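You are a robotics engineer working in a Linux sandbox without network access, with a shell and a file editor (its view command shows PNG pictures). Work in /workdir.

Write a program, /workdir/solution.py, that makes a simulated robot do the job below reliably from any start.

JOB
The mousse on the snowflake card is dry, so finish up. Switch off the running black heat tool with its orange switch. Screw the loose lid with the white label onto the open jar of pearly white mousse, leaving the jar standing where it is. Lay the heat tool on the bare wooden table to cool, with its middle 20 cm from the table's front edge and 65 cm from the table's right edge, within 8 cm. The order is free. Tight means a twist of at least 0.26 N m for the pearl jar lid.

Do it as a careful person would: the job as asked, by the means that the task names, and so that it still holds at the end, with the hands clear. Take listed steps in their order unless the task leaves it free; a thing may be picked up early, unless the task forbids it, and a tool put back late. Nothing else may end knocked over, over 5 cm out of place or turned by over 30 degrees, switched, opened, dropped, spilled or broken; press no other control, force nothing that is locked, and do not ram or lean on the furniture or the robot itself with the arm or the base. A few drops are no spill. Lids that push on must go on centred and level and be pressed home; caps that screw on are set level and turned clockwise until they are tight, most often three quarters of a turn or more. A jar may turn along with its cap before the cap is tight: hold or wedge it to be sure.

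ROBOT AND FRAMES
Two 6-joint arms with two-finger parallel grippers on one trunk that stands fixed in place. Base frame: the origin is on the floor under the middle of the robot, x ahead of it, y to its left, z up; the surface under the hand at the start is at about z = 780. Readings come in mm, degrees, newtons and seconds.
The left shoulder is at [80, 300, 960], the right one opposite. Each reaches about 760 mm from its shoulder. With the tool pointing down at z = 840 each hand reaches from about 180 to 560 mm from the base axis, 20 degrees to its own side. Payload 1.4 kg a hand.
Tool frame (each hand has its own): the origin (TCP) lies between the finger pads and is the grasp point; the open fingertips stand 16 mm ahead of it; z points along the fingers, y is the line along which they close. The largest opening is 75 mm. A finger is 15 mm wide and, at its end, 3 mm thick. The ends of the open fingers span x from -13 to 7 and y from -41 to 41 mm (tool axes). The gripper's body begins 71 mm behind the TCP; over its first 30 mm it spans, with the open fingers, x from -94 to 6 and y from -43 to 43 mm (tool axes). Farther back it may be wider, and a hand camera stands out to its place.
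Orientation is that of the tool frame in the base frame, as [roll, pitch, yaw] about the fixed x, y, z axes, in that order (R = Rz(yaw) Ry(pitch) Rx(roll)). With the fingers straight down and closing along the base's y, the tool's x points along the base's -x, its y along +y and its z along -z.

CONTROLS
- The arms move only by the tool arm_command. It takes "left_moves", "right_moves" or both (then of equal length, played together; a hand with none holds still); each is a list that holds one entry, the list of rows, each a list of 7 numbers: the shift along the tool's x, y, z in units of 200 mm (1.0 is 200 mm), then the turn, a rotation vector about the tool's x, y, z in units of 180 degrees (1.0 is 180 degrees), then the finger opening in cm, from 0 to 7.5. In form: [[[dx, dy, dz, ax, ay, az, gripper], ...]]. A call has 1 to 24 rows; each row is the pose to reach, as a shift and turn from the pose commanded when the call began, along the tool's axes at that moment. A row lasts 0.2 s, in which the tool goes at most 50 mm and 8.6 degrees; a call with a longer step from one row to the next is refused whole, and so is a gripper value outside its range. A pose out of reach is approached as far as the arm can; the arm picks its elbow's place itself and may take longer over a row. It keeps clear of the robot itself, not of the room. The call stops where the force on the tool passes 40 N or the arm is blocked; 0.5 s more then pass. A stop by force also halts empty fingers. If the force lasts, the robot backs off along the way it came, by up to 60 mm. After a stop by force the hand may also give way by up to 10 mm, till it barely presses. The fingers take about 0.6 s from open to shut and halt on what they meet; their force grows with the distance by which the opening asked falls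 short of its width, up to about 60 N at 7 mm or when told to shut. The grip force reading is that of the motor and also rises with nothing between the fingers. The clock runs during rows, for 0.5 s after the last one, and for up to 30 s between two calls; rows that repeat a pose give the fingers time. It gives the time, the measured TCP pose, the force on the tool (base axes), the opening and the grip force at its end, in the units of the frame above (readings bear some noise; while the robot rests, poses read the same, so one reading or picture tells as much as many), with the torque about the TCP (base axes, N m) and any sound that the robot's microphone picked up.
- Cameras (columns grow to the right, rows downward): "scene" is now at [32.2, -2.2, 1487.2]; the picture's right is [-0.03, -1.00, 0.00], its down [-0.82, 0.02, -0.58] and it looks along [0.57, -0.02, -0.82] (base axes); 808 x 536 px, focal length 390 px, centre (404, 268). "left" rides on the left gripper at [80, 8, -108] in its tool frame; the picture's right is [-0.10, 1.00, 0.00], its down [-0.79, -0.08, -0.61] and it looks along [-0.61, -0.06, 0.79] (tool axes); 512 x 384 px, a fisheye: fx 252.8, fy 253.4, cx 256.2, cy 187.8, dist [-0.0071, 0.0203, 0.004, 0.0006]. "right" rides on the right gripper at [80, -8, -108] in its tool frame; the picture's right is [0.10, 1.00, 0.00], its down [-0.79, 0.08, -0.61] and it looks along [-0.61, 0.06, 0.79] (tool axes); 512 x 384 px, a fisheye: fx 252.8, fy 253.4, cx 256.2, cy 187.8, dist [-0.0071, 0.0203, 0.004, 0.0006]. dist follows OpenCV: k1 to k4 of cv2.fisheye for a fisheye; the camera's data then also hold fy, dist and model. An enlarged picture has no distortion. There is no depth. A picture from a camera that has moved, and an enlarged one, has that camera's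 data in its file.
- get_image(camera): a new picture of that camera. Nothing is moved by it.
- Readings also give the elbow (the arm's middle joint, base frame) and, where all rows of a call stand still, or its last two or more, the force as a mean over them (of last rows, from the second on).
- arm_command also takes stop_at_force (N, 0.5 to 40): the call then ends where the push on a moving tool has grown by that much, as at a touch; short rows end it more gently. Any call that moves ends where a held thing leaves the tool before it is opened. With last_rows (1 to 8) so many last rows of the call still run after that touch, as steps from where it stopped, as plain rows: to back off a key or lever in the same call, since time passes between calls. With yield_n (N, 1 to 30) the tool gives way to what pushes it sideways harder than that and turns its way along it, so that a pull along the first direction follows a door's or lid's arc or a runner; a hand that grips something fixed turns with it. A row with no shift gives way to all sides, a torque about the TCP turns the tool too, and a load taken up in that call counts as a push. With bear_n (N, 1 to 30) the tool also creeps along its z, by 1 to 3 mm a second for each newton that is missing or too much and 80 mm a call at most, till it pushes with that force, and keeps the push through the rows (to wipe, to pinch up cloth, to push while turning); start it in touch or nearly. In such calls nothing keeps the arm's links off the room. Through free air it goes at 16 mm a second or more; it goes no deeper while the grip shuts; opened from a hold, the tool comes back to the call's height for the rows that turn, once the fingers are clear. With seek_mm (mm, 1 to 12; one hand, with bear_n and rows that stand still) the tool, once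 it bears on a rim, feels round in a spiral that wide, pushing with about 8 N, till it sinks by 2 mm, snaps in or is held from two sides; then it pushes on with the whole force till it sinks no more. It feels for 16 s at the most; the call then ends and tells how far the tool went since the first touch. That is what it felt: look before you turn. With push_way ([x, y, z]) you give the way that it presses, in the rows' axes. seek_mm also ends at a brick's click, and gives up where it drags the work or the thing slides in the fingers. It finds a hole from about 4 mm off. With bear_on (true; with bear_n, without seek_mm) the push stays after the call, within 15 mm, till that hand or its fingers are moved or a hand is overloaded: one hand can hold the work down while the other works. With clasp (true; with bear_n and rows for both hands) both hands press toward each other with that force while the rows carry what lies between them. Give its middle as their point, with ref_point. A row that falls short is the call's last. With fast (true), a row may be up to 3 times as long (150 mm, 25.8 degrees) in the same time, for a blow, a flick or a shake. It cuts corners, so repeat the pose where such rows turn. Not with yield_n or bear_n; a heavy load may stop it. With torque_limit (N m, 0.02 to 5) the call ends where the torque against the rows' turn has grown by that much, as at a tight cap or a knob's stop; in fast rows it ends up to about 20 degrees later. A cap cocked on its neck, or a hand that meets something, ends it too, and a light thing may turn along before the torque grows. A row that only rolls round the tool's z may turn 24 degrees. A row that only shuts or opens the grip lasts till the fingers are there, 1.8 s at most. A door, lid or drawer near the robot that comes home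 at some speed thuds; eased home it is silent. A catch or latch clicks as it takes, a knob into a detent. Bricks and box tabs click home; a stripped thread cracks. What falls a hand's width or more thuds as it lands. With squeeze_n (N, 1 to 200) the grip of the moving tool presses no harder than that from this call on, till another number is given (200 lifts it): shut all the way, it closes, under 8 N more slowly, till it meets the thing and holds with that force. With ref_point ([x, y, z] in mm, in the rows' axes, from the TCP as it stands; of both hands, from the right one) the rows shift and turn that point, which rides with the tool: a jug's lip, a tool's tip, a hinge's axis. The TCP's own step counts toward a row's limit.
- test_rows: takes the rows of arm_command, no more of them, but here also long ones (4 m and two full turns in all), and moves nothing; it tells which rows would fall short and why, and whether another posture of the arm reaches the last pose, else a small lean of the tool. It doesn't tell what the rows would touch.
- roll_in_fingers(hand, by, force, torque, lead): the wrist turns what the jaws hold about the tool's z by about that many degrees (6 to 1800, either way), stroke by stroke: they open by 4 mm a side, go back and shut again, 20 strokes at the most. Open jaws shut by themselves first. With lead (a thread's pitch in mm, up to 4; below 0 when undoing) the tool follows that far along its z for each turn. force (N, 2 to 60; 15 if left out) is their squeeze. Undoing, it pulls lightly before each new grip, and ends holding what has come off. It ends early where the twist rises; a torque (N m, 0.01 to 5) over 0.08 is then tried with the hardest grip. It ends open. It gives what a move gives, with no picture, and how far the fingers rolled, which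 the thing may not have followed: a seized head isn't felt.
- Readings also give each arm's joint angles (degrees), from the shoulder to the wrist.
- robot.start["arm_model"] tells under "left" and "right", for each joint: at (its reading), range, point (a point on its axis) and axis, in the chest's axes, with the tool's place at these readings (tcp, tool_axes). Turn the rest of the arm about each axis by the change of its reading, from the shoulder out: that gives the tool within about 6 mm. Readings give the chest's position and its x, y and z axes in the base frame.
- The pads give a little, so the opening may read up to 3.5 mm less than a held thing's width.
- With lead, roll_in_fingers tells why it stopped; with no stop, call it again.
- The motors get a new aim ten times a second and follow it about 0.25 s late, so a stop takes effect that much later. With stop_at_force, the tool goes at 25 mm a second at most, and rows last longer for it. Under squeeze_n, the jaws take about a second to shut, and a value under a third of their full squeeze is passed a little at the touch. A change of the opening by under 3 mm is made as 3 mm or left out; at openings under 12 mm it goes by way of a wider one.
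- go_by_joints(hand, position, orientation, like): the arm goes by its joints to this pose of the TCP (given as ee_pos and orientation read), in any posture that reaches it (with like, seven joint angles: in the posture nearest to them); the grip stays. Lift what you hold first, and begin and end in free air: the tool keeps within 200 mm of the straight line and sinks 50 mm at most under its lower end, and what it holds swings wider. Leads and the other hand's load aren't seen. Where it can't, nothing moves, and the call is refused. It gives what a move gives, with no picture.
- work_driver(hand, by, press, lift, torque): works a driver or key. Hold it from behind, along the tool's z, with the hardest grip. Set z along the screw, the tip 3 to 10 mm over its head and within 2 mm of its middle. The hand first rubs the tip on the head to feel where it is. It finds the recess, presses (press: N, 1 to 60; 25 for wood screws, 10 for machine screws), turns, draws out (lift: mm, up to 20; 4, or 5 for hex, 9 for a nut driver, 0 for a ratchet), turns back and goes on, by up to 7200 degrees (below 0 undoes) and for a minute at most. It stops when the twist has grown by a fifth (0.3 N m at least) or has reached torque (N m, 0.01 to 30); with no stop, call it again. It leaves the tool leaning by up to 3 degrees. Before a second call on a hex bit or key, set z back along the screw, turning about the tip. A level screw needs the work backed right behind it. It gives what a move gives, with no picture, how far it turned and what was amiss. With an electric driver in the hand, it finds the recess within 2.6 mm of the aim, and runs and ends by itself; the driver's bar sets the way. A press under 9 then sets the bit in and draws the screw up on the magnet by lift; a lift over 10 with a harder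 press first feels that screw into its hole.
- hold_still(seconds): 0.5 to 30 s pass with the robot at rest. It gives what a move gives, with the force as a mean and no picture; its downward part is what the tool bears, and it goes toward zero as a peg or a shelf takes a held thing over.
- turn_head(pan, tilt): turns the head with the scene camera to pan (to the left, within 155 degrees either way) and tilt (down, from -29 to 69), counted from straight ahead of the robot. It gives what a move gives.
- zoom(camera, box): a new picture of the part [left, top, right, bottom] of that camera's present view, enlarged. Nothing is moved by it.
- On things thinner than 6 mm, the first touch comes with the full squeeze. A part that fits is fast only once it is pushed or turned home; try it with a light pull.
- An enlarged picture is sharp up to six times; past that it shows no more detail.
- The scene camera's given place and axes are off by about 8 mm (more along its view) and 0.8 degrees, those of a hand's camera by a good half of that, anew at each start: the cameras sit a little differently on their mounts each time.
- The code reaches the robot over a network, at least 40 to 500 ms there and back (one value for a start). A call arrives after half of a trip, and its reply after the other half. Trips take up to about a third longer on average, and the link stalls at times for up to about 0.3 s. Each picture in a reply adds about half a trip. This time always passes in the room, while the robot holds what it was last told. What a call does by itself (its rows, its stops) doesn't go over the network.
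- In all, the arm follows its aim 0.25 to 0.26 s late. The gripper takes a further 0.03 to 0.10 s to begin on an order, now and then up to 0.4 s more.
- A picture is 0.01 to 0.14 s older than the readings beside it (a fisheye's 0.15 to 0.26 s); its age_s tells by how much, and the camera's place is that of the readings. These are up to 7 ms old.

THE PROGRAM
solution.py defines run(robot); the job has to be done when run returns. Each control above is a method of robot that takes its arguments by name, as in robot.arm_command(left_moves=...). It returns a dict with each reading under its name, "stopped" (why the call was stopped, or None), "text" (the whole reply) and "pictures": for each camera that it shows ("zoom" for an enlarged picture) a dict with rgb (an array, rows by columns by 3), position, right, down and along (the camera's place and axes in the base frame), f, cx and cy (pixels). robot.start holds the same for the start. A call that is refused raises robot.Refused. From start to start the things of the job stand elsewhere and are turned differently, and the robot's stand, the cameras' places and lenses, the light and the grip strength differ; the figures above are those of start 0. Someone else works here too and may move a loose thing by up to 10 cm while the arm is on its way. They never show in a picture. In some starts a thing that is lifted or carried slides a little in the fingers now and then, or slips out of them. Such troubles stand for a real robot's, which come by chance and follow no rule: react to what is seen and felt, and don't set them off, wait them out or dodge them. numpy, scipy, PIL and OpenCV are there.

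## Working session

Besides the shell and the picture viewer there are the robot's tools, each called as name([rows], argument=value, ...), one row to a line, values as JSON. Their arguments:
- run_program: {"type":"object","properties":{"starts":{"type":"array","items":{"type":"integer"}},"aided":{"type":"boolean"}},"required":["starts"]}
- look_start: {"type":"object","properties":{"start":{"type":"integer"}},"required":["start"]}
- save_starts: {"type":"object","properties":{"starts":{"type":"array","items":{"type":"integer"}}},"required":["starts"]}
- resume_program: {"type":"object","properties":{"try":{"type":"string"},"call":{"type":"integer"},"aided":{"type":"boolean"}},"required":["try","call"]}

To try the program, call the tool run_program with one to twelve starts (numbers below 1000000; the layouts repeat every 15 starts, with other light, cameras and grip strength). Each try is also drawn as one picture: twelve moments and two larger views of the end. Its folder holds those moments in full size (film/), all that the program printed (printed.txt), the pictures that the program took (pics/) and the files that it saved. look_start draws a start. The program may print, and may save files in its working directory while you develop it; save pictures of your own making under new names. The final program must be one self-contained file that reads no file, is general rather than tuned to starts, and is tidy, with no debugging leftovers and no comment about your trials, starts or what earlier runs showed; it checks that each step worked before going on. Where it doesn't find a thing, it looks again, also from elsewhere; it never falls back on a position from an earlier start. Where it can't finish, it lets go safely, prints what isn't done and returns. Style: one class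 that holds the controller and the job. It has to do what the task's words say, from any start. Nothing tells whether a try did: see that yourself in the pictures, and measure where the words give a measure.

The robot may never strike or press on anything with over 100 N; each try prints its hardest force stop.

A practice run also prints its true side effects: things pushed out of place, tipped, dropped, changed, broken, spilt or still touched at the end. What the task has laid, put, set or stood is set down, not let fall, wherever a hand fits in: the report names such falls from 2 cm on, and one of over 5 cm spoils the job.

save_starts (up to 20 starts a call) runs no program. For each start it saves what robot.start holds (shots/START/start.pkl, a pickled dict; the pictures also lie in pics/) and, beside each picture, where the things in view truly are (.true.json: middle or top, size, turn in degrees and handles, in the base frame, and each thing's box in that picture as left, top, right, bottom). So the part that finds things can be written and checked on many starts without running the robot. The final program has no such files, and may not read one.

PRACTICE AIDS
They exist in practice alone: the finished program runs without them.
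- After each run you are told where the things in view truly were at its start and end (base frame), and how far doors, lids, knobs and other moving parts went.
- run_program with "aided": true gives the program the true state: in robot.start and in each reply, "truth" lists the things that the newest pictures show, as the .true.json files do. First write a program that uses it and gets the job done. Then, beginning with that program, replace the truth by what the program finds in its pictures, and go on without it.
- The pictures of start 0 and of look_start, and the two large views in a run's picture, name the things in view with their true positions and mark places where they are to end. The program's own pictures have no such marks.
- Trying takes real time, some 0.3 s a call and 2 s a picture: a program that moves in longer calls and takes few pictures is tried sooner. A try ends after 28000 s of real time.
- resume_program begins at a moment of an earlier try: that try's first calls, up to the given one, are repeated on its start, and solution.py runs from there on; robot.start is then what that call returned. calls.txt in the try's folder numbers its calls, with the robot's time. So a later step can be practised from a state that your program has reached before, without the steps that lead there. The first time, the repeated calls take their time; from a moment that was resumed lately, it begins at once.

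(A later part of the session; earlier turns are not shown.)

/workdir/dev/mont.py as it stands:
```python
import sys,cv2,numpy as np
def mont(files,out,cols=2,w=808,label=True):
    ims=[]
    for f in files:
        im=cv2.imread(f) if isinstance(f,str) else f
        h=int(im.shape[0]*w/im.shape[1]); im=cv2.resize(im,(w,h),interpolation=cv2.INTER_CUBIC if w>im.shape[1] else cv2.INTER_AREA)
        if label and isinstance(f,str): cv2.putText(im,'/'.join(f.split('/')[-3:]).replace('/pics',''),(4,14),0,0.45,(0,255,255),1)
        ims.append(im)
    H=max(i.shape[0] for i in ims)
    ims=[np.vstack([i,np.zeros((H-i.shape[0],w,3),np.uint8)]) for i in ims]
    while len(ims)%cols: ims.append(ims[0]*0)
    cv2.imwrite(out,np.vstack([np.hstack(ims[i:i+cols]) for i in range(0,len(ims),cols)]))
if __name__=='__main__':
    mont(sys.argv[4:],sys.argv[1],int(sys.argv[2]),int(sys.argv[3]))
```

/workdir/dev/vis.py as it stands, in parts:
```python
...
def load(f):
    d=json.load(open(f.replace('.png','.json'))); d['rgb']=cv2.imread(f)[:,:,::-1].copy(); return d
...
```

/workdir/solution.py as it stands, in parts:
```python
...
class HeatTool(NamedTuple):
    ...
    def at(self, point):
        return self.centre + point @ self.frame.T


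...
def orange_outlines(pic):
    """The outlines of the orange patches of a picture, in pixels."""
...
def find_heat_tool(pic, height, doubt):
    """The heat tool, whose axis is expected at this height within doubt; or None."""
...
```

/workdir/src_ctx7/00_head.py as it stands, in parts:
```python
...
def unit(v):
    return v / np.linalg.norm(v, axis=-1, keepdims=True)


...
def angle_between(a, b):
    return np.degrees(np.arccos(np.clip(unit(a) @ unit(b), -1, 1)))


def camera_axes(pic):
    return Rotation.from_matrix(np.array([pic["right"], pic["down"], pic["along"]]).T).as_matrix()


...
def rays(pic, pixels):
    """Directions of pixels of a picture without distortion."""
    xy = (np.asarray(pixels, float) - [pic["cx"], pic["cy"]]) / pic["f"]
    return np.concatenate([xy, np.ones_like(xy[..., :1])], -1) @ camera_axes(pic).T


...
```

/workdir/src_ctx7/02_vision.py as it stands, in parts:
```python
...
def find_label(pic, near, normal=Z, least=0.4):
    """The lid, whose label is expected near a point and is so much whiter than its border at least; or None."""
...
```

run_program(starts=[48161,36145,61235,81452,104674,38,4,13907], aided=true)

```text
start 48161: the program ran to its end; ended at 52 s after 44 calls; force stops 0; side effects: none; picture: runs/053_start48161/film.png
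truly, at the start (base frame, mm): heat tool switch middle [517.0, -103.0, 841.0], turned to 14.0 degrees (shut 0.0, open 14.0); pearl mousse jar middle [312.0, 26.0, 795.0], turned -48.0 degrees; heat tool middle [541.0, -78.0, 813.0], turned 45.0 degrees; craft table middle [602.0, 0.0, 390.0], turned -90.0 degrees; plain teal card middle [495.0, 385.0, 780.0], its own corners [[436.0, 451.0, 780.0], [446.0, 311.0, 780.0], [554.0, 319.0, 780.0], [544.0, 459.0, 780.0]], 100% lying open; pearl jar lid middle [340.0, 160.0, 787.0], turned -90.0 degrees; craft spatula middle [300.0, 404.0, 786.0], turned -90.0 degrees; heat tool cord middle [555.0, -409.0, 788.0]; right tape strip middle [583.0, -132.0, 789.0], turned -90.0 degrees; white card middle [630.0, 390.0, 780.0], its own corners [[582.0, 464.0, 780.0], [570.0, 325.0, 780.0], [678.0, 316.0, 780.0], [690.0, 455.0, 780.0]], 100% lying open; wire stand middle [582.0, -102.0, 813.0], turned to 0.0 degrees (shut 0.0, open 65.0); snowflake stencil middle [577.0, -57.0, 787.0], turned -84.0 degrees; heat tool plug middle [580.0, -575.0, 828.0], turned -90.0 degrees; left tape strip middle [543.0, 4.0, 789.0], turned -90.0 degrees; teal snowflake card middle [612.0, 46.0, 787.0], its own corners [[525.0, 62.0, 787.0], [618.0, -43.0, 788.0], [698.0, 29.0, 787.0], [606.0, 134.0, 787.0]], 100% lying open; brown gift tag middle [750.0, 370.0, 781.0], turned -82.0 degrees
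truly, at the end (base frame, mm): heat tool switch middle [364.0, -233.0, 834.0], turned to 14.0 degrees (shut 0.0, open 14.0); pearl mousse jar middle [312.0, 26.0, 795.0], turned -48.0 degrees; heat tool middle [362.0, -198.0, 806.0], turned 92.0 degrees; craft table middle [602.0, 0.0, 390.0], turned -90.0 degrees; craft spatula middle [300.0, 404.0, 786.0], turned -90.0 degrees; plain teal card middle [495.0, 385.0, 780.0], its own corners [[436.0, 451.0, 780.0], [446.0, 311.0, 780.0], [554.0, 319.0, 780.0], [544.0, 459.0, 780.0]], 100% lying open; wire stand middle [407.0, -185.0, 804.0], turned to 0.0 degrees (shut 0.0, open 65.0); pearl jar lid middle [340.0, 160.0, 787.0], turned -90.0 degrees; heat tool cord middle [564.0, -451.0, 787.0]; heat tool plug middle [580.0, -575.0, 828.0], turned -90.0 degrees; white card middle [630.0, 390.0, 780.0], its own corners [[582.0, 464.0, 780.0], [570.0, 325.0, 780.0], [678.0, 316.0, 780.0], [690.0, 455.0, 780.0]], 100% lying open; cotton rag middle [545.0, 696.0, 781.0], its own corners [[427.0, 809.0, 781.0], [428.0, 593.0, 781.0], [647.0, 592.0, 781.0], [647.0, 807.0, 782.0]], 100% lying open; right tape strip middle [583.0, -132.0, 789.0], turned -90.0 degrees
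truly, parts that move: heat tool switch turns from 0 (shut) to 14 (open) degrees: 14 at the start, 14 to 14 on the way, 14 at the end; wire stand turns from 0 (shut) to 65 (open) degrees: 0 at the start, 0 to 0 on the way, 0 at the end
The result True

start 36145: the program ran to its end; ended at 97 s after 70 calls; force stops 0; side effects: none; picture: runs/053_start36145/film.png
truly, at the start (base frame, mm): heat tool switch middle [567.0, -103.0, 841.0], turned to 14.0 degrees (shut 0.0, open 14.0); pearl mousse jar middle [413.0, -17.0, 795.0], turned -124.0 degrees; heat tool middle [591.0, -78.0, 813.0], turned 45.0 degrees; craft table middle [652.0, 0.0, 390.0], turned -90.0 degrees; pearl jar lid middle [390.0, 160.0, 787.0], turned -90.0 degrees; craft spatula middle [350.0, 404.0, 786.0], turned -90.0 degrees; plain teal card middle [545.0, 385.0, 780.0], its own corners [[486.0, 451.0, 780.0], [496.0, 311.0, 780.0], [604.0, 319.0, 780.0], [594.0, 459.0, 780.0]], 100% lying open; heat tool cord middle [605.0, -409.0, 788.0]; right tape strip middle [633.0, -132.0, 789.0], turned -90.0 degrees; wire stand middle [632.0, -102.0, 813.0], turned to 0.0 degrees (shut 0.0, open 65.0); white card middle [680.0, 390.0, 780.0], its own corners [[632.0, 464.0, 780.0], [620.0, 325.0, 780.0], [728.0, 316.0, 780.0], [740.0, 455.0, 780.0]], 100% lying open; snowflake stencil middle [627.0, -57.0, 787.0], turned -84.0 degrees; left tape strip middle [593.0, 4.0, 789.0], turned -90.0 degrees; heat tool plug middle [630.0, -575.0, 828.0], turned -90.0 degrees; teal snowflake card middle [662.0, 46.0, 787.0], its own corners [[575.0, 62.0, 787.0], [668.0, -43.0, 788.0], [748.0, 29.0, 787.0], [656.0, 134.0, 787.0]], 100% lying open; far tape strip middle [713.0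, -35.0, 789.0], turned -90.0 degrees
truly, at the end (base frame, mm): heat tool switch middle [384.0, -232.0, 834.0], turned to 14.0 degrees (shut 0.0, open 14.0); pearl mousse jar middle [413.0, -17.0, 795.0], turned -124.0 degrees; heat tool middle [375.0, -198.0, 806.0], turned 103.0 degrees; craft table middle [652.0, 0.0, 390.0], turned -90.0 degrees; craft spatula middle [350.0, 404.0, 786.0], turned -90.0 degrees; wire stand middle [416.0, -177.0, 804.0], turned to 0.0 degrees (shut 0.0, open 65.0); pearl jar lid middle [390.0, 160.0, 787.0], turned -90.0 degrees; plain teal card middle [545.0, 385.0, 780.0], its own corners [[486.0, 451.0, 780.0], [496.0, 311.0, 780.0], [604.0, 319.0, 780.0], [594.0, 459.0, 780.0]], 100% lying open; heat tool cord middle [613.0, -448.0, 788.0]; heat tool plug middle [630.0, -575.0, 828.0], turned -90.0 degrees; white card middle [680.0, 390.0, 780.0], its own corners [[632.0, 464.0, 780.0], [620.0, 325.0, 780.0], [728.0, 316.0, 780.0], [740.0, 455.0, 780.0]], 100% lying open
truly, parts that move: heat tool switch turns from 0 (shut) to 14 (open) degrees: 14 at the start, 13.8 to 14 on the way, 14 at the end; wire stand turns from 0 (shut) to 65 (open) degrees: 0 at the start, 0 to 0 on the way, 0 at the end
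Trouble: the right hand was stopped: stopped in row 7 (right hand): the held thing left the tool; the commanded pose is now the measured one
The result True

start 61235: the program ran to its end; ended at 68 s after 45 calls; force stops 0; side effects: none; picture: runs/053_start61235/film.png
truly, at the start (base frame, mm): heat tool switch middle [517.0, -103.0, 841.0], turned to 14.0 degrees (shut 0.0, open 14.0); pearl mousse jar middle [348.0, 41.0, 795.0], turned -45.0 degrees; heat tool middle [541.0, -78.0, 813.0], turned 45.0 degrees; craft table middle [602.0, 0.0, 390.0], turned -90.0 degrees; plain teal card middle [495.0, 385.0, 780.0], its own corners [[436.0, 451.0, 780.0], [446.0, 311.0, 780.0], [554.0, 319.0, 780.0], [544.0, 459.0, 780.0]], 100% lying open; pearl jar lid middle [340.0, 160.0, 787.0], turned -90.0 degrees; craft spatula middle [300.0, 404.0, 786.0], turned -90.0 degrees; heat tool cord middle [555.0, -409.0, 788.0]; right tape strip middle [583.0, -132.0, 789.0], turned -90.0 degrees; white card middle [630.0, 390.0, 780.0], its own corners [[582.0, 464.0, 780.0], [570.0, 325.0, 780.0], [678.0, 316.0, 780.0], [690.0, 455.0, 780.0]], 100% lying open; wire stand middle [582.0, -102.0, 813.0], turned to 0.0 degrees (shut 0.0, open 65.0); snowflake stencil middle [577.0, -57.0, 787.0], turned -84.0 degrees; heat tool plug middle [580.0, -575.0, 828.0], turned -90.0 degrees; left tape strip middle [543.0, 4.0, 789.0], turned -90.0 degrees; teal snowflake card middle [612.0, 46.0, 787.0], its own corners [[525.0, 62.0, 787.0], [618.0, -43.0, 788.0], [698.0, 29.0, 787.0], [606.0, 134.0, 787.0]], 100% lying open; brown gift tag middle [750.0, 370.0, 781.0], turned -82.0 degrees
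truly, at the end (base frame, mm): heat tool switch middle [362.0, -210.0, 834.0], turned to 14.0 degrees (shut 0.0, open 14.0); pearl mousse jar middle [348.0, 41.0, 795.0], turned -45.0 degrees; heat tool middle [358.0, -176.0, 806.0], turned 94.0 degrees; craft table middle [602.0, 0.0, 390.0], turned -90.0 degrees; craft spatula middle [300.0, 404.0, 786.0], turned -90.0 degrees; plain teal card middle [495.0, 385.0, 780.0], its own corners [[436.0, 451.0, 780.0], [446.0, 311.0, 780.0], [554.0, 319.0, 780.0], [544.0, 459.0, 780.0]], 100% lying open; pearl jar lid middle [340.0, 160.0, 787.0], turned -90.0 degrees; wire stand middle [403.0, -161.0, 804.0], turned to 0.0 degrees (shut 0.0, open 65.0); heat tool cord middle [553.0, -444.0, 788.0]; heat tool plug middle [580.0, -575.0, 828.0], turned -90.0 degrees; white card middle [630.0, 390.0, 780.0], its own corners [[582.0, 464.0, 780.0], [570.0, 325.0, 780.0], [678.0, 316.0, 780.0], [690.0, 455.0, 780.0]], 100% lying open; cotton rag middle [545.0, 696.0, 781.0], its own corners [[427.0, 809.0, 781.0], [428.0, 593.0, 781.0], [647.0, 592.0, 781.0], [647.0, 807.0, 782.0]], 100% lying open; right tape strip middle [583.0, -132.0, 789.0], turned -90.0 degrees
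truly, parts that move: heat tool switch turns from 0 (shut) to 14 (open) degrees: 14 at the start, 14 to 14 on the way, 14 at the end; wire stand turns from 0 (shut) to 65 (open) degrees: 0 at the start, 0 to 0 on the way, 0 at the end
The result True

start 81452: the program ran to its end; ended at 55 s after 47 calls; force stops 0; side effects: none; picture: runs/053_start81452/film.png
truly, at the start (base frame, mm): heat tool switch middle [617.0, -153.0, 841.0], turned to 14.0 degrees (shut 0.0, open 14.0); pearl mousse jar middle [420.0, -60.0, 795.0], turned 141.0 degrees; heat tool middle [641.0, -128.0, 813.0], turned 45.0 degrees; craft table middle [702.0, -50.0, 390.0], turned -90.0 degrees; craft spatula middle [400.0, 354.0, 786.0], turned -90.0 degrees; pearl jar lid middle [440.0, 110.0, 787.0], turned -90.0 degrees; plain teal card middle [595.0, 335.0, 780.0], its own corners [[536.0, 401.0, 780.0], [546.0, 261.0, 780.0], [654.0, 269.0, 780.0], [644.0, 409.0, 780.0]], 100% lying open; heat tool cord middle [655.0, -459.0, 788.0]; right tape strip middle [683.0, -182.0, 789.0], turned -90.0 degrees; wire stand middle [682.0, -152.0, 813.0], turned to 0.0 degrees (shut 0.0, open 65.0); white card middle [730.0, 340.0, 780.0], its own corners [[682.0, 414.0, 780.0], [670.0, 275.0, 780.0], [778.0, 266.0, 780.0], [790.0, 405.0, 780.0]], 100% lying open; snowflake stencil middle [677.0, -107.0, 787.0], turned -84.0 degrees; left tape strip middle [643.0, -46.0, 789.0], turned -90.0 degrees; glass craft mat middle [733.0, -59.0, 783.0], turned -90.0 degrees; far tape strip middle [763.0, -85.0, 789.0], turned -90.0 degrees; heat tool plug middle [680.0, -625.0, 828.0], turned -90.0 degrees
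truly, at the end (base frame, mm): heat tool switch middle [436.0, -289.0, 834.0], turned to 14.0 degrees (shut 0.0, open 14.0); pearl mousse jar middle [420.0, -60.0, 795.0], turned 141.0 degrees; heat tool middle [444.0, -255.0, 806.0], turned 75.0 degrees; craft table middle [702.0, -50.0, 390.0], turned -90.0 degrees; craft spatula middle [400.0, 354.0, 786.0], turned -90.0 degrees; wire stand middle [491.0, -255.0, 804.0], turned to 0.0 degrees (shut 0.0, open 65.0); pearl jar lid middle [440.0, 110.0, 787.0], turned -90.0 degrees; plain teal card middle [595.0, 335.0, 780.0], its own corners [[536.0, 401.0, 780.0], [546.0, 261.0, 780.0], [654.0, 269.0, 780.0], [644.0, 409.0, 780.0]], 100% lying open; heat tool cord middle [625.0, -497.0, 788.0]
truly, parts that move: heat tool switch turns from 0 (shut) to 14 (open) degrees: 14 at the start, 14 to 14 on the way, 14 at the end; wire stand turns from 0 (shut) to 65 (open) degrees: 0 at the start, 0 to 0 on the way, 0 at the end
The result True

start 104674: the program ran to its end; ended at 61 s after 50 calls; force stops 0; side effects: none; picture: runs/053_start104674/film.png
truly, at the start (base frame, mm): heat tool switch middle [567.0, -103.0, 841.0], turned to 14.0 degrees (shut 0.0, open 14.0); pearl mousse jar middle [365.0, 16.0, 795.0], turned -141.0 degrees; heat tool middle [591.0, -78.0, 813.0], turned 45.0 degrees; craft table middle [652.0, 0.0, 390.0], turned -90.0 degrees; pearl jar lid middle [390.0, 160.0, 787.0], turned -90.0 degrees; craft spatula middle [350.0, 404.0, 786.0], turned -90.0 degrees; plain teal card middle [545.0, 385.0, 780.0], its own corners [[486.0, 451.0, 780.0], [496.0, 311.0, 780.0], [604.0, 319.0, 780.0], [594.0, 459.0, 780.0]], 100% lying open; heat tool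 cord middle [605.0, -409.0, 788.0]; right tape strip middle [633.0, -132.0, 789.0], turned -90.0 degrees; white card middle [680.0, 390.0, 780.0], its own corners [[632.0, 464.0, 780.0], [620.0, 325.0, 780.0], [728.0, 316.0, 780.0], [740.0, 455.0, 780.0]], 100% lying open; wire stand middle [632.0, -102.0, 813.0], turned to 0.0 degrees (shut 0.0, open 65.0); snowflake stencil middle [627.0, -57.0, 787.0], turned -84.0 degrees; heat tool plug middle [630.0, -575.0, 828.0], turned -90.0 degrees; left tape strip middle [593.0, 4.0, 789.0], turned -90.0 degrees; teal snowflake card middle [662.0, 46.0, 787.0], its own corners [[575.0, 62.0, 787.0], [668.0, -43.0, 788.0], [748.0, 29.0, 787.0], [656.0, 134.0, 787.0]], 100% lying open; far tape strip middle [713.0, -35.0, 789.0], turned -90.0 degrees
truly, at the end (base frame, mm): heat tool switch middle [384.0, -250.0, 834.0], turned to 14.0 degrees (shut 0.0, open 14.0); pearl mousse jar middle [365.0, 16.0, 795.0], turned -141.0 degrees; heat tool middle [395.0, -217.0, 806.0], turned 70.0 degrees; craft table middle [652.0, 0.0, 390.0], turned -90.0 degrees; craft spatula middle [350.0, 404.0, 786.0], turned -90.0 degrees; wire stand middle [442.0, -222.0, 806.0], turned to 0.0 degrees (shut 0.0, open 65.0); pearl jar lid middle [390.0, 160.0, 787.0], turned -90.0 degrees; plain teal card middle [545.0, 385.0, 780.0], its own corners [[486.0, 451.0, 780.0], [496.0, 311.0, 780.0], [604.0, 319.0, 780.0], [594.0, 459.0, 780.0]], 100% lying open; heat tool cord middle [570.0, -450.0, 788.0]; heat tool plug middle [630.0, -575.0, 828.0], turned -90.0 degrees; white card middle [680.0, 390.0, 780.0], its own corners [[632.0, 464.0, 780.0], [620.0, 325.0, 780.0], [728.0, 316.0, 780.0], [740.0, 455.0, 780.0]], 100% lying open
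truly, parts that move: heat tool switch turns from 0 (shut) to 14 (open) degrees: 14 at the start, 14 to 14 on the way, 14 at the end; wire stand turns from 0 (shut) to 65 (open) degrees: 0 at the start, 0 to 0 on the way, 0 at the end
The result True

start 38: the program ran to its end; ended at 59 s after 44 calls; force stops 0; side effects: none; picture: runs/053_start38/film.png
truly, at the start (base frame, mm): heat tool switch middle [617.0, -53.0, 841.0], turned to 14.0 degrees (shut 0.0, open 14.0); pearl mousse jar middle [477.0, 96.0, 795.0], turned -6.0 degrees; heat tool middle [641.0, -28.0, 813.0], turned 45.0 degrees; craft table middle [702.0, 50.0, 390.0], turned -90.0 degrees; pearl jar lid middle [440.0, 210.0, 787.0], turned -90.0 degrees; craft spatula middle [400.0, 454.0, 786.0], turned -90.0 degrees; plain teal card middle [595.0, 435.0, 780.0], its own corners [[536.0, 501.0, 780.0], [546.0, 361.0, 780.0], [654.0, 369.0, 780.0], [644.0, 509.0, 780.0]], 100% lying open; heat tool cord middle [655.0, -359.0, 788.0]; left tape strip middle [643.0, 54.0, 789.0], turned -90.0 degrees; heat tool plug middle [680.0, -525.0, 828.0], turned -90.0 degrees; right tape strip middle [683.0, -82.0, 789.0], turned -90.0 degrees; white card middle [730.0, 440.0, 780.0], its own corners [[682.0, 514.0, 780.0], [670.0, 375.0, 780.0], [778.0, 366.0, 780.0], [790.0, 505.0, 780.0]], 100% lying open; wire stand middle [682.0, -52.0, 813.0], turned to 0.0 degrees (shut 0.0, open 65.0); teal snowflake card middle [712.0, 96.0, 787.0], its own corners [[625.0, 112.0, 787.0], [718.0, 7.0, 788.0], [798.0, 79.0, 787.0], [706.0, 184.0, 787.0]], 100% lying open; snowflake stencil middle [677.0, -7.0, 787.0], turned -84.0 degrees; glass craft mat middle [733.0, 41.0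, 783.0], turned -90.0 degrees
truly, at the end (base frame, mm): heat tool switch middle [434.0, -198.0, 834.0], turned to 14.0 degrees (shut 0.0, open 14.0); pearl mousse jar middle [477.0, 96.0, 795.0], turned -6.0 degrees; heat tool middle [445.0, -165.0, 806.0], turned 71.0 degrees; craft table middle [702.0, 50.0, 390.0], turned -90.0 degrees; craft spatula middle [400.0, 454.0, 786.0], turned -90.0 degrees; pearl jar lid middle [440.0, 210.0, 787.0], turned -90.0 degrees; wire stand middle [492.0, -169.0, 806.0], turned to 0.0 degrees (shut 0.0, open 65.0); plain teal card middle [595.0, 435.0, 780.0], its own corners [[536.0, 501.0, 780.0], [546.0, 361.0, 780.0], [654.0, 369.0, 780.0], [644.0, 509.0, 780.0]], 100% lying open; heat tool cord middle [621.0, -398.0, 788.0]; heat tool plug middle [680.0, -525.0, 828.0], turned -90.0 degrees
truly, parts that move: heat tool switch turns from 0 (shut) to 14 (open) degrees: 14 at the start, 14 to 14 on the way, 14 at the end; wire stand turns from 0 (shut) to 65 (open) degrees: 0 at the start, 0 to 0 on the way, 0 at the end
The result True

start 4: the program ran to its end; ended at 68 s after 45 calls; force stops 0; side effects: none; picture: runs/053_start4/film.png
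truly, at the start (base frame, mm): heat tool switch middle [567.0, -103.0, 841.0], turned to 14.0 degrees (shut 0.0, open 14.0); pearl mousse jar middle [365.0, 16.0, 795.0], turned -141.0 degrees; heat tool middle [591.0, -78.0, 813.0], turned 45.0 degrees; craft table middle [652.0, 0.0, 390.0], turned -90.0 degrees; pearl jar lid middle [390.0, 160.0, 787.0], turned -90.0 degrees; craft spatula middle [350.0, 404.0, 786.0], turned -90.0 degrees; plain teal card middle [545.0, 385.0, 780.0], its own corners [[486.0, 451.0, 780.0], [496.0, 311.0, 780.0], [604.0, 319.0, 780.0], [594.0, 459.0, 780.0]], 100% lying open; heat tool cord middle [605.0, -409.0, 788.0]; right tape strip middle [633.0, -132.0, 789.0], turned -90.0 degrees; wire stand middle [632.0, -102.0, 813.0], turned to 0.0 degrees (shut 0.0, open 65.0); white card middle [680.0, 390.0, 780.0], its own corners [[632.0, 464.0, 780.0], [620.0, 325.0, 780.0], [728.0, 316.0, 780.0], [740.0, 455.0, 780.0]], 100% lying open; snowflake stencil middle [627.0, -57.0, 787.0], turned -84.0 degrees; heat tool plug middle [630.0, -575.0, 828.0], turned -90.0 degrees; left tape strip middle [593.0, 4.0, 789.0], turned -90.0 degrees; teal snowflake card middle [662.0, 46.0, 787.0], its own corners [[575.0, 62.0, 787.0], [668.0, -43.0, 788.0], [748.0, 29.0, 787.0], [656.0, 134.0, 787.0]], 100% lying open; far tape strip middle [713.0, -35.0, 789.0], turned -90.0 degrees
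truly, at the end (base frame, mm): heat tool switch middle [395.0, -224.0, 834.0], turned to 14.0 degrees (shut 0.0, open 14.0); pearl mousse jar middle [365.0, 16.0, 795.0], turned -141.0 degrees; heat tool middle [402.0, -190.0, 806.0], turned 76.0 degrees; craft table middle [652.0, 0.0, 390.0], turned -90.0 degrees; craft spatula middle [350.0, 404.0, 786.0], turned -90.0 degrees; wire stand middle [449.0, -189.0, 804.0], turned to 0.0 degrees (shut 0.0, open 65.0); pearl jar lid middle [390.0, 160.0, 787.0], turned -90.0 degrees; plain teal card middle [545.0, 385.0, 780.0], its own corners [[486.0, 451.0, 780.0], [496.0, 311.0, 780.0], [604.0, 319.0, 780.0], [594.0, 459.0, 780.0]], 100% lying open; heat tool cord middle [583.0, -444.0, 788.0]; heat tool plug middle [630.0, -575.0, 828.0], turned -90.0 degrees; white card middle [680.0, 390.0, 780.0], its own corners [[632.0, 464.0, 780.0], [620.0, 325.0, 780.0], [728.0, 316.0, 780.0], [740.0, 455.0, 780.0]], 100% lying open
truly, parts that move: heat tool switch turns from 0 (shut) to 14 (open) degrees: 14 at the start, 14 to 14 on the way, 14 at the end; wire stand turns from 0 (shut) to 65 (open) degrees: 0 at the start, 0 to 0 on the way, 0 at the end
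The result True

start 13907: the program ran to its end; ended at 91 s after 88 calls; force stops 0; side effects: none; picture: runs/053_start13907/film.png
truly, at the start (base frame, mm): heat tool switch middle [617.0, -153.0, 841.0], turned to 14.0 degrees (shut 0.0, open 14.0); pearl mousse jar middle [420.0, -60.0, 795.0], turned 141.0 degrees; heat tool middle [641.0, -128.0, 813.0], turned 45.0 degrees; craft table middle [702.0, -50.0, 390.0], turned -90.0 degrees; craft spatula middle [400.0, 354.0, 786.0], turned -90.0 degrees; pearl jar lid middle [440.0, 110.0, 787.0], turned -90.0 degrees; plain teal card middle [595.0, 335.0, 780.0], its own corners [[536.0, 401.0, 780.0], [546.0, 261.0, 780.0], [654.0, 269.0, 780.0], [644.0, 409.0, 780.0]], 100% lying open; heat tool cord middle [655.0, -459.0, 788.0]; right tape strip middle [683.0, -182.0, 789.0], turned -90.0 degrees; wire stand middle [682.0, -152.0, 813.0], turned to 0.0 degrees (shut 0.0, open 65.0); white card middle [730.0, 340.0, 780.0], its own corners [[682.0, 414.0, 780.0], [670.0, 275.0, 780.0], [778.0, 266.0, 780.0], [790.0, 405.0, 780.0]], 100% lying open; snowflake stencil middle [677.0, -107.0, 787.0], turned -84.0 degrees; left tape strip middle [643.0, -46.0, 789.0], turned -90.0 degrees; glass craft mat middle [733.0, -59.0, 783.0], turned -90.0 degrees; heat tool plug middle [680.0, -625.0, 828.0], turned -90.0 degrees; far tape strip middle [763.0, -85.0, 789.0], turned -90.0 degrees
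truly, at the end (base frame, mm): heat tool switch middle [445.0, -310.0, 834.0], turned to 14.0 degrees (shut 0.0, open 14.0); pearl mousse jar middle [420.0, -60.0, 795.0], turned 141.0 degrees; heat tool middle [445.0, -275.0, 806.0], turned 88.0 degrees; craft table middle [702.0, -50.0, 390.0], turned -90.0 degrees; craft spatula middle [400.0, 354.0, 786.0], turned -90.0 degrees; wire stand middle [491.0, -265.0, 805.0], turned to 0.0 degrees (shut 0.0, open 65.0); pearl jar lid middle [440.0, 110.0, 787.0], turned -90.0 degrees; plain teal card middle [595.0, 335.0, 780.0], its own corners [[536.0, 401.0, 780.0], [546.0, 261.0, 780.0], [654.0, 269.0, 780.0], [644.0, 409.0, 780.0]], 100% lying open; left tape strip middle [643.0, -46.0, 789.0], turned -90.0 degrees; right tape strip middle [683.0, -182.0, 789.0], turned -90.0 degrees; snowflake stencil middle [677.0, -107.0, 787.0], turned -83.0 degrees; teal snowflake card middle [712.0, -4.0, 787.0], its own corners [[625.0, 12.0, 787.0], [718.0, -93.0, 788.0], [798.0, -21.0, 787.0], [706.0, 84.0, 787.0]], 100% lying open; glass craft mat middle [733.0, -59.0, 783.0], turned -90.0 degrees; far tape strip middle [763.0, -85.0, 789.0], turned -90.0 degrees
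truly, parts that move: heat tool switch turns from 0 (shut) to 14 (open) degrees: 14 at the start, 13.9 to 14 on the way, 14 at the end; wire stand turns from 0 (shut) to 65 (open) degrees: 0 at the start, 0 to 0 on the way, 0 at the end
Trouble: the right hand was stopped: stopped in row 6 (right hand): the held thing left the tool; the commanded pose is now the measured one
The result True
```

```bash
cd /workdir && cat dev/lib.py; cat > dev/t_hold.py <<'EOF'
import sys, pickle, glob, re
sys.path.insert(0,'/workdir')
import numpy as np
from solution import *
from PIL import Image
np.set_printoptions(precision=1, suppress=True, linewidth=200)
rows=[]
for d in sorted(glob.glob('/workdir/runs/053_*')):
    data=[e for e in pickle.load(open(d+'/data.pkl','rb'))]
    holds=[l for l in open(d+'/log.txt') if l.startswith('HOLD')]
    print(d); k=0; ims=[]; ref=None; prev=None
    for e in data:
        if e['tag']!='look': prev=None; continue
        pic=e['pic']; p,R=e['poses']['right']
        t=find_heat_tool(pic, e['point'][2]-13, 20)
        outs=orange_outlines(pic)
        pts=np.vstack(outs) if outs else None
        if prev is None: ref=pts; ref_t=None if t is None else ((t.at(np.array([[-25,0,0],[170,0,0.]]))-p)@R)
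        prev=e
        sc=np.linalg.norm(e['point']-pic['position'])/pic['f']
        dist=np.linalg.norm(pts[:,None]-ref,axis=2).min(1)*sc if pts is not None else [np.nan]
        ends=None if t is None or ref_t is None else (((t.at(np.array([[-25,0,0],[170,0,0.]]))-p)@R-ref_t)@R.T)[:,2]
        m=re.search(r'w (\S+) tool \[(.*?)\] (\S+) (\S+)',holds[k]); k+=1
        print('  w',m[1],'dz',round(float(m[2].split(',')[2])-p[2],1),'z',m[2].split(',')[2],'tilt',m[4],'| n',len(outs),'pix',np.percentile(dist,[50,80]),'ends',ends)
        ims.append(Image.fromarray(pic['rgb']).resize((200,200)))
    rows.append(ims[:8])
W=Image.new('RGB',(1600,200*len(rows)))
for r,ims in enumerate(rows):
    for i,m in enumerate(ims): W.paste(m,(i*200,r*200))
W.save('/workdir/pics/hold.png')
EOF
python3 dev/t_hold.py
```

```text
import glob,pickle,sys
exec(''.join(open(f).read() for f in sorted(glob.glob('/workdir/src/[0-8]*.py'))))
np.set_printoptions(precision=2,suppress=True,linewidth=200)
sys.path.insert(0,'/workdir/dev')
from mont import mont
def data(run): return pickle.load(open(f'/workdir/runs/{run}/data.pkl','rb'))
def bgr(pic): return np.ascontiguousarray(pic['rgb'][:,:,::-1])
/workdir/runs/053_start104674
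  w 51.7 dz -0.2 z  813 tilt 0 | n 2 pix [0. 0.] ends None
  w 51.7 dz 2.3 z  836 tilt 6 | n 4 pix [ 1.5 19.3] ends None
  w 51.7 dz 1.0 z  834 tilt 3 | n 2 pix [ 1.4 30.8] ends None
  w 51.7 dz 1.8 z  835 tilt 3 | n 3 pix [4.  6.9] ends None
  w 51.7 dz 2.6 z  835 tilt 3 | n 3 pix [1.9 4.5] ends None
  w 51.5 dz 0.7 z  835 tilt 1 | n 1 pix [1.1 1.9] ends None
/workdir/runs/053_start13907
  w 51.6 dz -4.9 z  813 tilt 0 | n 2 pix [0. 0.] ends None
  w 51.6 dz -5.0 z  835 tilt 6 | n 4 pix [ 4.8 23. ] ends None
  w 51.6 dz -2.0 z  839 tilt 7 | n 3 pix [ 0.6 29.1] ends None
  w 51.6 dz 0.2 z  841 tilt 7 | n 2 pix [0.5 8.2] ends None
  w 51.7 dz 1.4 z  806 tilt 6 | n 2 pix [0. 0.] ends None
  w 51.4 dz -16.4 z  808 tilt 6 | n 2 pix [12.5 14.5] ends None
  w 51.4 dz -13.0 z  813 tilt 6 | n 2 pix [13.8 33. ] ends None
  w 51.4 dz -10.9 z  815 tilt 7 | n 1 pix [10.7 13.3] ends None
  w 51.4 dz -10.4 z  815 tilt 8 | n 1 pix [10.8 13.3] ends None
/workdir/runs/053_start36145
  w 51.3 dz -0.7 z  813 tilt 0 | n 4 pix [0. 0.] ends None
  w 51.3 dz 0.8 z  833 tilt 6 | n 5 pix [ 3.4 20.6] ends None
  w 51.3 dz 0.9 z  813 tilt 1 | n 3 pix [0. 0.] ends None
  w 51.3 dz 3.0 z  833 tilt 6 | n 2 pix [0.5 5.9] ends None
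  w 51.3 dz 4.1 z  839 tilt 7 | n 2 pix [0.4 5.4] ends None
  w 51.3 dz 4.9 z  838 tilt 6 | n 2 pix [ 0.5 35. ] ends None
  w 51.3 dz 5.3 z  839 tilt 6 | n 1 pix [0.3 0.5] ends None
  w 51.3 dz 5.4 z  837 tilt 7 | n 1 pix [0.3 0.4] ends None
/workdir/runs/053_start38
  w 51.5 dz -1.8 z  813 tilt 0 | n 5 pix [0. 0.] ends None
  w 51.5 dz -1.0 z  831 tilt 6 | n 4 pix [ 0.3 11.3] ends None
  w 51.5 dz -0.8 z  835 tilt 5 | n 2 pix [ 0.4 11.8] ends None
  w 51.5 dz 0.1 z  836 tilt 6 | n 2 pix [0.4 7.8] ends None
  w 51.5 dz -0.9 z  832 tilt 4 | n 1 pix [0.5 0.8] ends None
  w 51.5 dz -0.6 z  835 tilt 4 | n 2 pix [0.8 1.4] ends None
/workdir/runs/053_start4
  w 51.6 dz -3.7 z  813 tilt 0 | n 2 pix [0. 0.] ends None
  w 51.6 dz -2.9 z  834 tilt 6 | n 3 pix [3.9 7.5] ends None
  w 51.6 dz -1.6 z  835 tilt 6 | n 1 pix [0.4 0.5] ends None
  w 51.6 dz -4.1 z  833 tilt 1 | n 2 pix [ 1.4 13.4] ends None
  w 51.6 dz -3.3 z  834 tilt 2 | n 1 pix [0.9 1.5] ends None
  w 51.6 dz -1.8 z  835 tilt 2 | n 1 pix [1.  1.5] ends None
/workdir/runs/053_start48161
  w 51.6 dz -1.1 z  813 tilt 0 | n 2 pix [0. 0.] ends None
  w 51.6 dz 0.1 z  831 tilt 5 | n 4 pix [ 3.2 25.3] ends None
  w 51.6 dz 2.5 z  840 tilt 7 | n 3 pix [ 0.8 10. ] ends None
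  w 51.6 dz 5.3 z  840 tilt 7 | n 2 pix [ 0.6 30.9] ends None
  w 51.6 dz 6.6 z  841 tilt 8 | n 1 pix [0.4 0.6] ends None
  w 51.6 dz 7.9 z  844 tilt 9 | n 1 pix [0.4 0.6] ends None
/workdir/runs/053_start61235
  w 51.4 dz -1.2 z  813 tilt 0 | n 3 pix [0. 0.] ends None
  w 51.4 dz -0.5 z  832 tilt 6 | n 4 pix [ 4.3 20.4] ends None
  w 51.4 dz 0.4 z  833 tilt 5 | n 3 pix [ 8.8 12.6] ends None
  w 51.4 dz 0.3 z  833 tilt 5 | n 1 pix [0.3 0.5] ends None
  w 51.4 dz -0.4 z  833 tilt 5 | n 1 pix [0.4 0.5] ends None
  w 51.4 dz 1.3 z  837 tilt 6 | n 1 pix [0.3 0.4] ends None
/workdir/runs/053_start81452
  w 51.5 dz -2.9 z  813 tilt 1 | n 4 pix [0. 0.] ends None
  w 51.5 dz -2.4 z  837 tilt 6 | n 3 pix [0.7 2.5] ends None
  w 51.5 dz 0.1 z  838 tilt 7 | n 2 pix [ 0.5 23.4] ends None
  w 51.5 dz 2.3 z  840 tilt 8 | n 3 pix [ 2.  31.9] ends None
  w 51.5 dz 4.3 z  840 tilt 8 | n 2 pix [ 0.4 13.4] ends None
  w 51.5 dz 6.8 z  844 tilt 8 | n 1 pix [0.4 0.5] ends None
```

View /workdir/pics/hold.png

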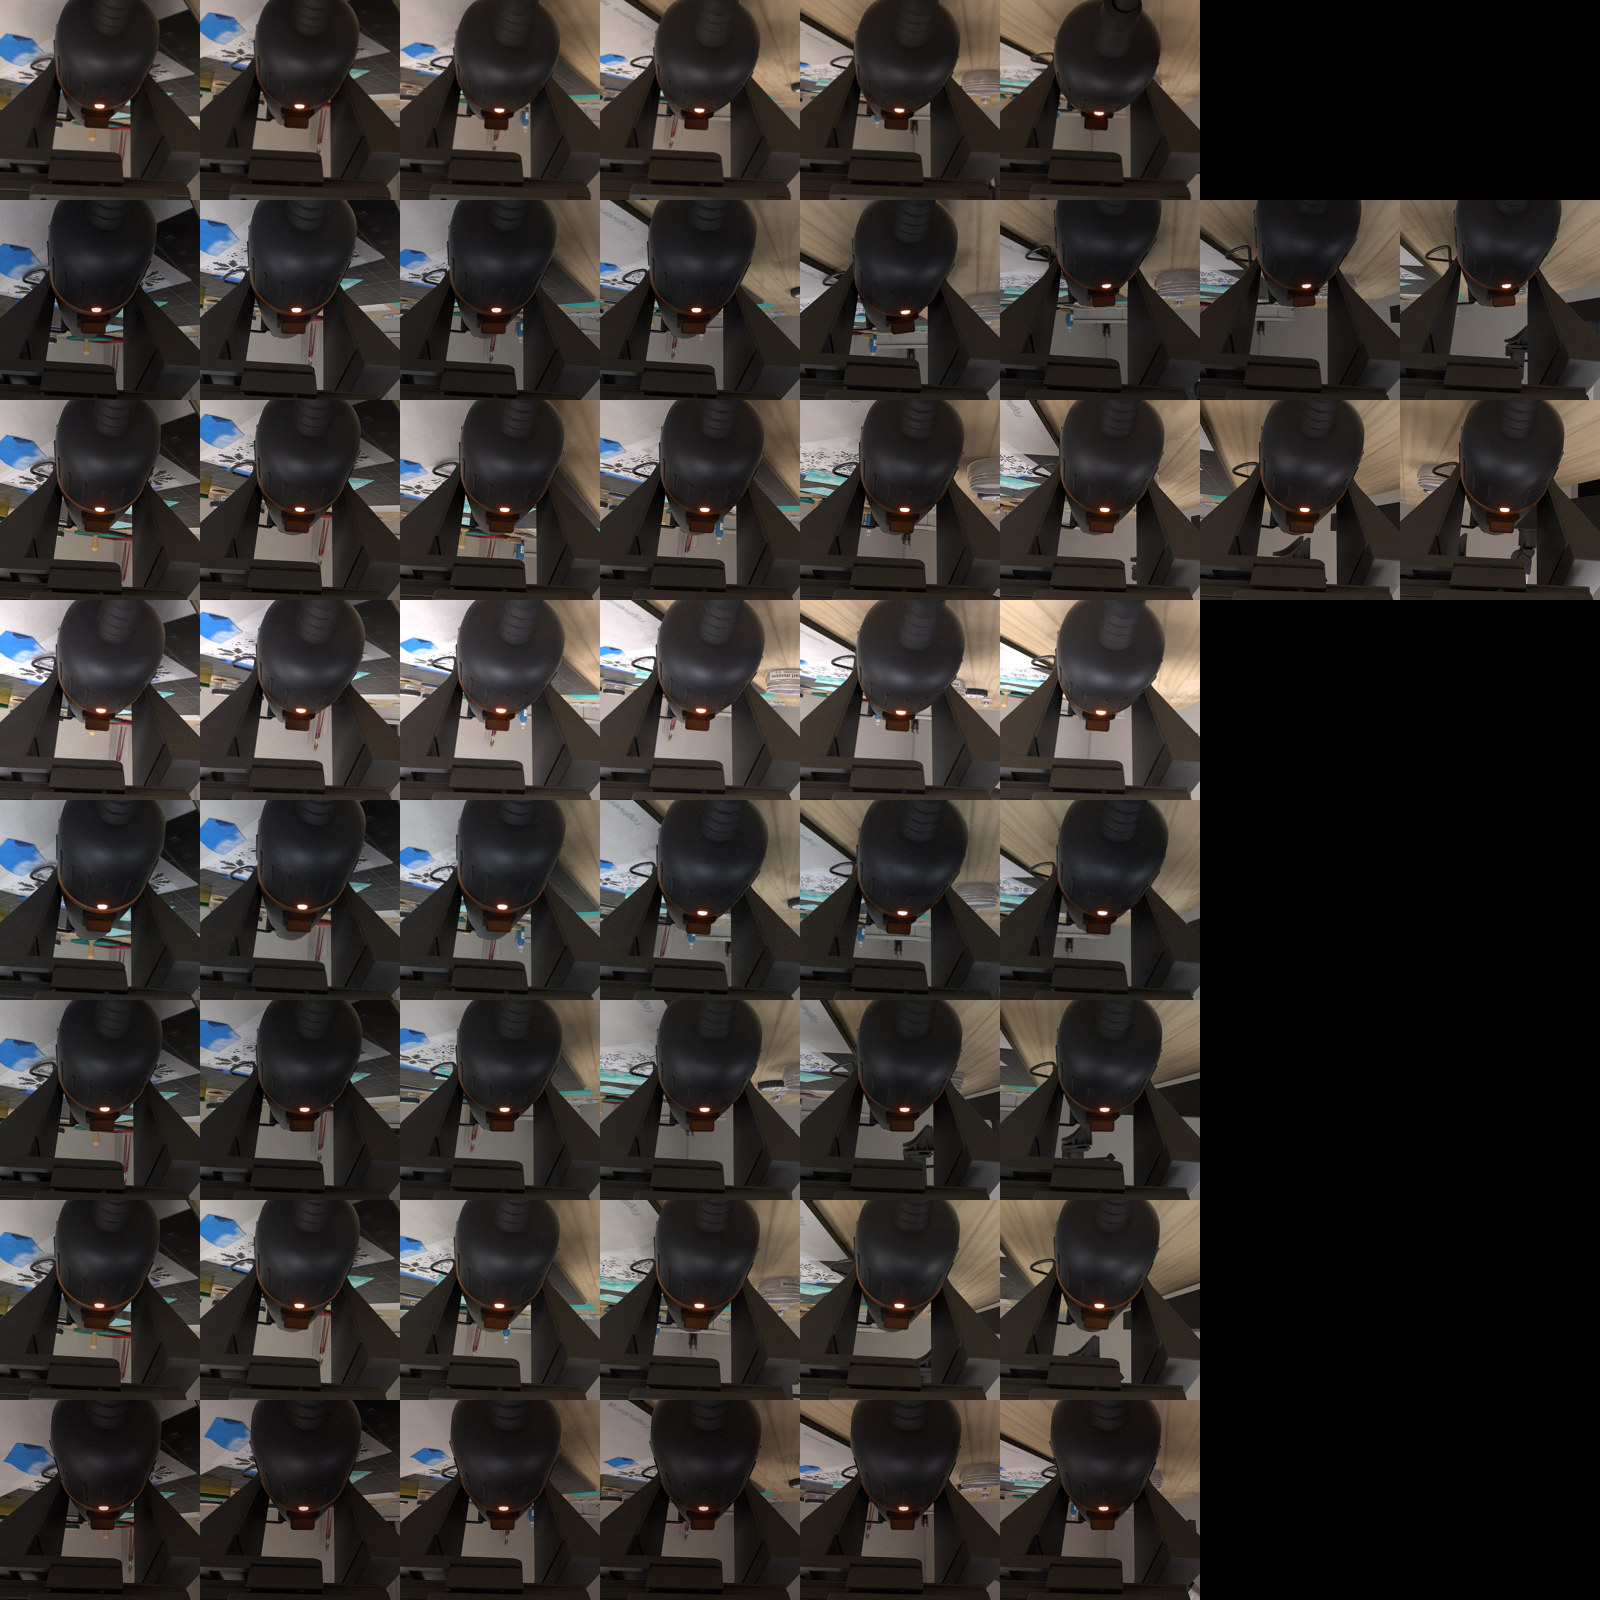

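```bash
cd /workdir && cat > dev/t_hold.py <<'EOF'
exec(open('/workdir/dev/lib.py').read())
import re
np.set_printoptions(precision=1)
def orangeness(flat):
    red, green, blue = np.moveaxis(flat, -1, 0)
    return np.minimum(red - green, 2 * (green - blue)).clip(0, 0.7)
for d in sorted(glob.glob('/workdir/runs/053_*')):
    D=data(d.split('/')[-1]); print(d, end='\n  '); prev=None
    for e in D:
        if e['tag']!='look': prev=None; continue
        pic=e['pic']; sc=np.linalg.norm(e['point']-pic['position'])/pic['f']
        s=gaussian_filter(orangeness(np.log(pic['rgb'].astype(np.float32)+10))**2, 4/sc)
        at=np.array(np.unravel_index(s.argmax(), s.shape))*sc
        yy,xx=np.mgrid[:s.shape[0],:s.shape[1]]*sc
        second=s[np.hypot(yy-at[0],xx-at[1])>16].max()
        if prev is None: ref=at; print('|',at,end=' ')
        prev=e
        print(f'{np.linalg.norm(at-ref):.1f}({s.max():.2f},{second:.2f})',end=' ')
    print(pic['rgb'].shape)
EOF
python3 dev/t_hold.py
```

```text
/workdir/runs/053_start104674
  | [70.5 60.2] 0.0(0.28,0.05) 0.2(0.30,0.04) 2.2(0.30,0.04) 2.2(0.30,0.03) 2.2(0.30,0.04) 3.6(0.30,0.04) (512, 512, 3)
/workdir/runs/053_start13907
  | [72.1 57.1] 0.0(0.21,0.04) 0.2(0.22,0.04) 0.2(0.24,0.04) 0.7(0.25,0.04) | [72.4 63.2] 0.0(0.26,0.03) 15.9(0.24,0.03) 16.3(0.23,0.03) 16.3(0.23,0.03) 15.9(0.23,0.03) (512, 512, 3)
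/workdir/runs/053_start36145
  | [70.8 58.9] 0.0(0.26,0.04) 0.2(0.28,0.04) | [71.  62.3] 0.0(0.29,0.04) 0.2(0.29,0.04) 0.2(0.29,0.04) 0.7(0.28,0.05) 0.7(0.28,0.04) 0.3(0.27,0.05) (512, 512, 3)
/workdir/runs/053_start38
  | [71.3 60.2] 0.0(0.25,0.03) 0.0(0.25,0.02) 0.3(0.25,0.02) 0.2(0.26,0.03) 1.2(0.26,0.02) 1.2(0.26,0.03) (512, 512, 3)
/workdir/runs/053_start4
  | [71.3 60.3] 0.0(0.19,0.04) 0.9(0.20,0.04) 1.4(0.22,0.04) 1.2(0.23,0.02) 1.2(0.23,0.03) 0.7(0.22,0.02) (512, 512, 3)
/workdir/runs/053_start48161
  | [70.8 62.6] 0.0(0.22,0.03) 0.3(0.24,0.03) 0.3(0.26,0.03) 0.3(0.26,0.03) 0.7(0.25,0.03) 0.7(0.25,0.03) (512, 512, 3)
/workdir/runs/053_start61235
  | [70.2 59.7] 0.0(0.24,0.04) 0.2(0.25,0.04) 0.5(0.27,0.04) 0.7(0.26,0.04) 1.2(0.26,0.05) 1.2(0.25,0.04) (512, 512, 3)
/workdir/runs/053_start81452
  | [74.  64.7] 0.0(0.26,0.04) 0.0(0.27,0.04) 0.3(0.29,0.04) 0.2(0.27,0.04) 0.5(0.29,0.05) 0.7(0.29,0.05) (512, 512, 3)
```

```bash
cd /workdir && cat > dev/t_x.py <<'EOF'
exec(open('/workdir/dev/lib.py').read())
import json
from PIL import Image
for n in ['098','102','125','127']:
    f=f'/workdir/runs/051_start48161/pics/{n}_zoom'
    j=json.load(open(f+'.json')); 
    pic={k:(np.array(v) if isinstance(v,list) else v) for k,v in j.items()}; pic['rgb']=np.array(Image.open(f+'.png').convert('RGB'))
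    C=camera_axes(pic); H,W=pic['rgb'].shape[:2]
    px={'098':(.48,.49),'102':(.505,.726),'125':(.495,.726),'127':(.52,.66)}[n]
    d=unit(rays(pic,np.array(px)*[W,H])); near=pic['position']+d*140
    l=find_label(pic,near,Z)
    # expressed in a frame-independent way
    print(n, pic['position'], None if l is None else (l.top, l.up, np.linalg.norm(l.top-pic['position']), angle_between(l.up, pic['position']-l.top)))
print(j.keys())
EOF
python3 dev/t_x.py
```

```text
098 [255.4 206.  893.9] (array([344.48, 163.97, 789.13]), array([ 0.01, -0.05,  1.  ]), np.float64(143.79674892608142), np.float64(45.25634467439944))
102 [255.   94.3 970.4] (array([331.91,  12.99, 880.24]), array([-0.1 ,  0.04,  0.99]), np.float64(143.71373767410518), np.float64(45.251698717239364))
125 [255.3  95.7 968.3] (array([331.93,  14.22, 878.05]), array([-0.08,  0.03,  1.  ]), np.float64(143.72035130402156), np.float64(46.983729733683134))
127 [265.6  87.  983.1] (array([344.11,   3.5 , 896.37]), array([-0.1 ,  0.05,  0.99]), np.float64(143.72507823582725), np.float64(46.96273169516312))
dict_keys(['position', 'right', 'down', 'along', 'f', 'cx', 'cy', 'age_s'])
```

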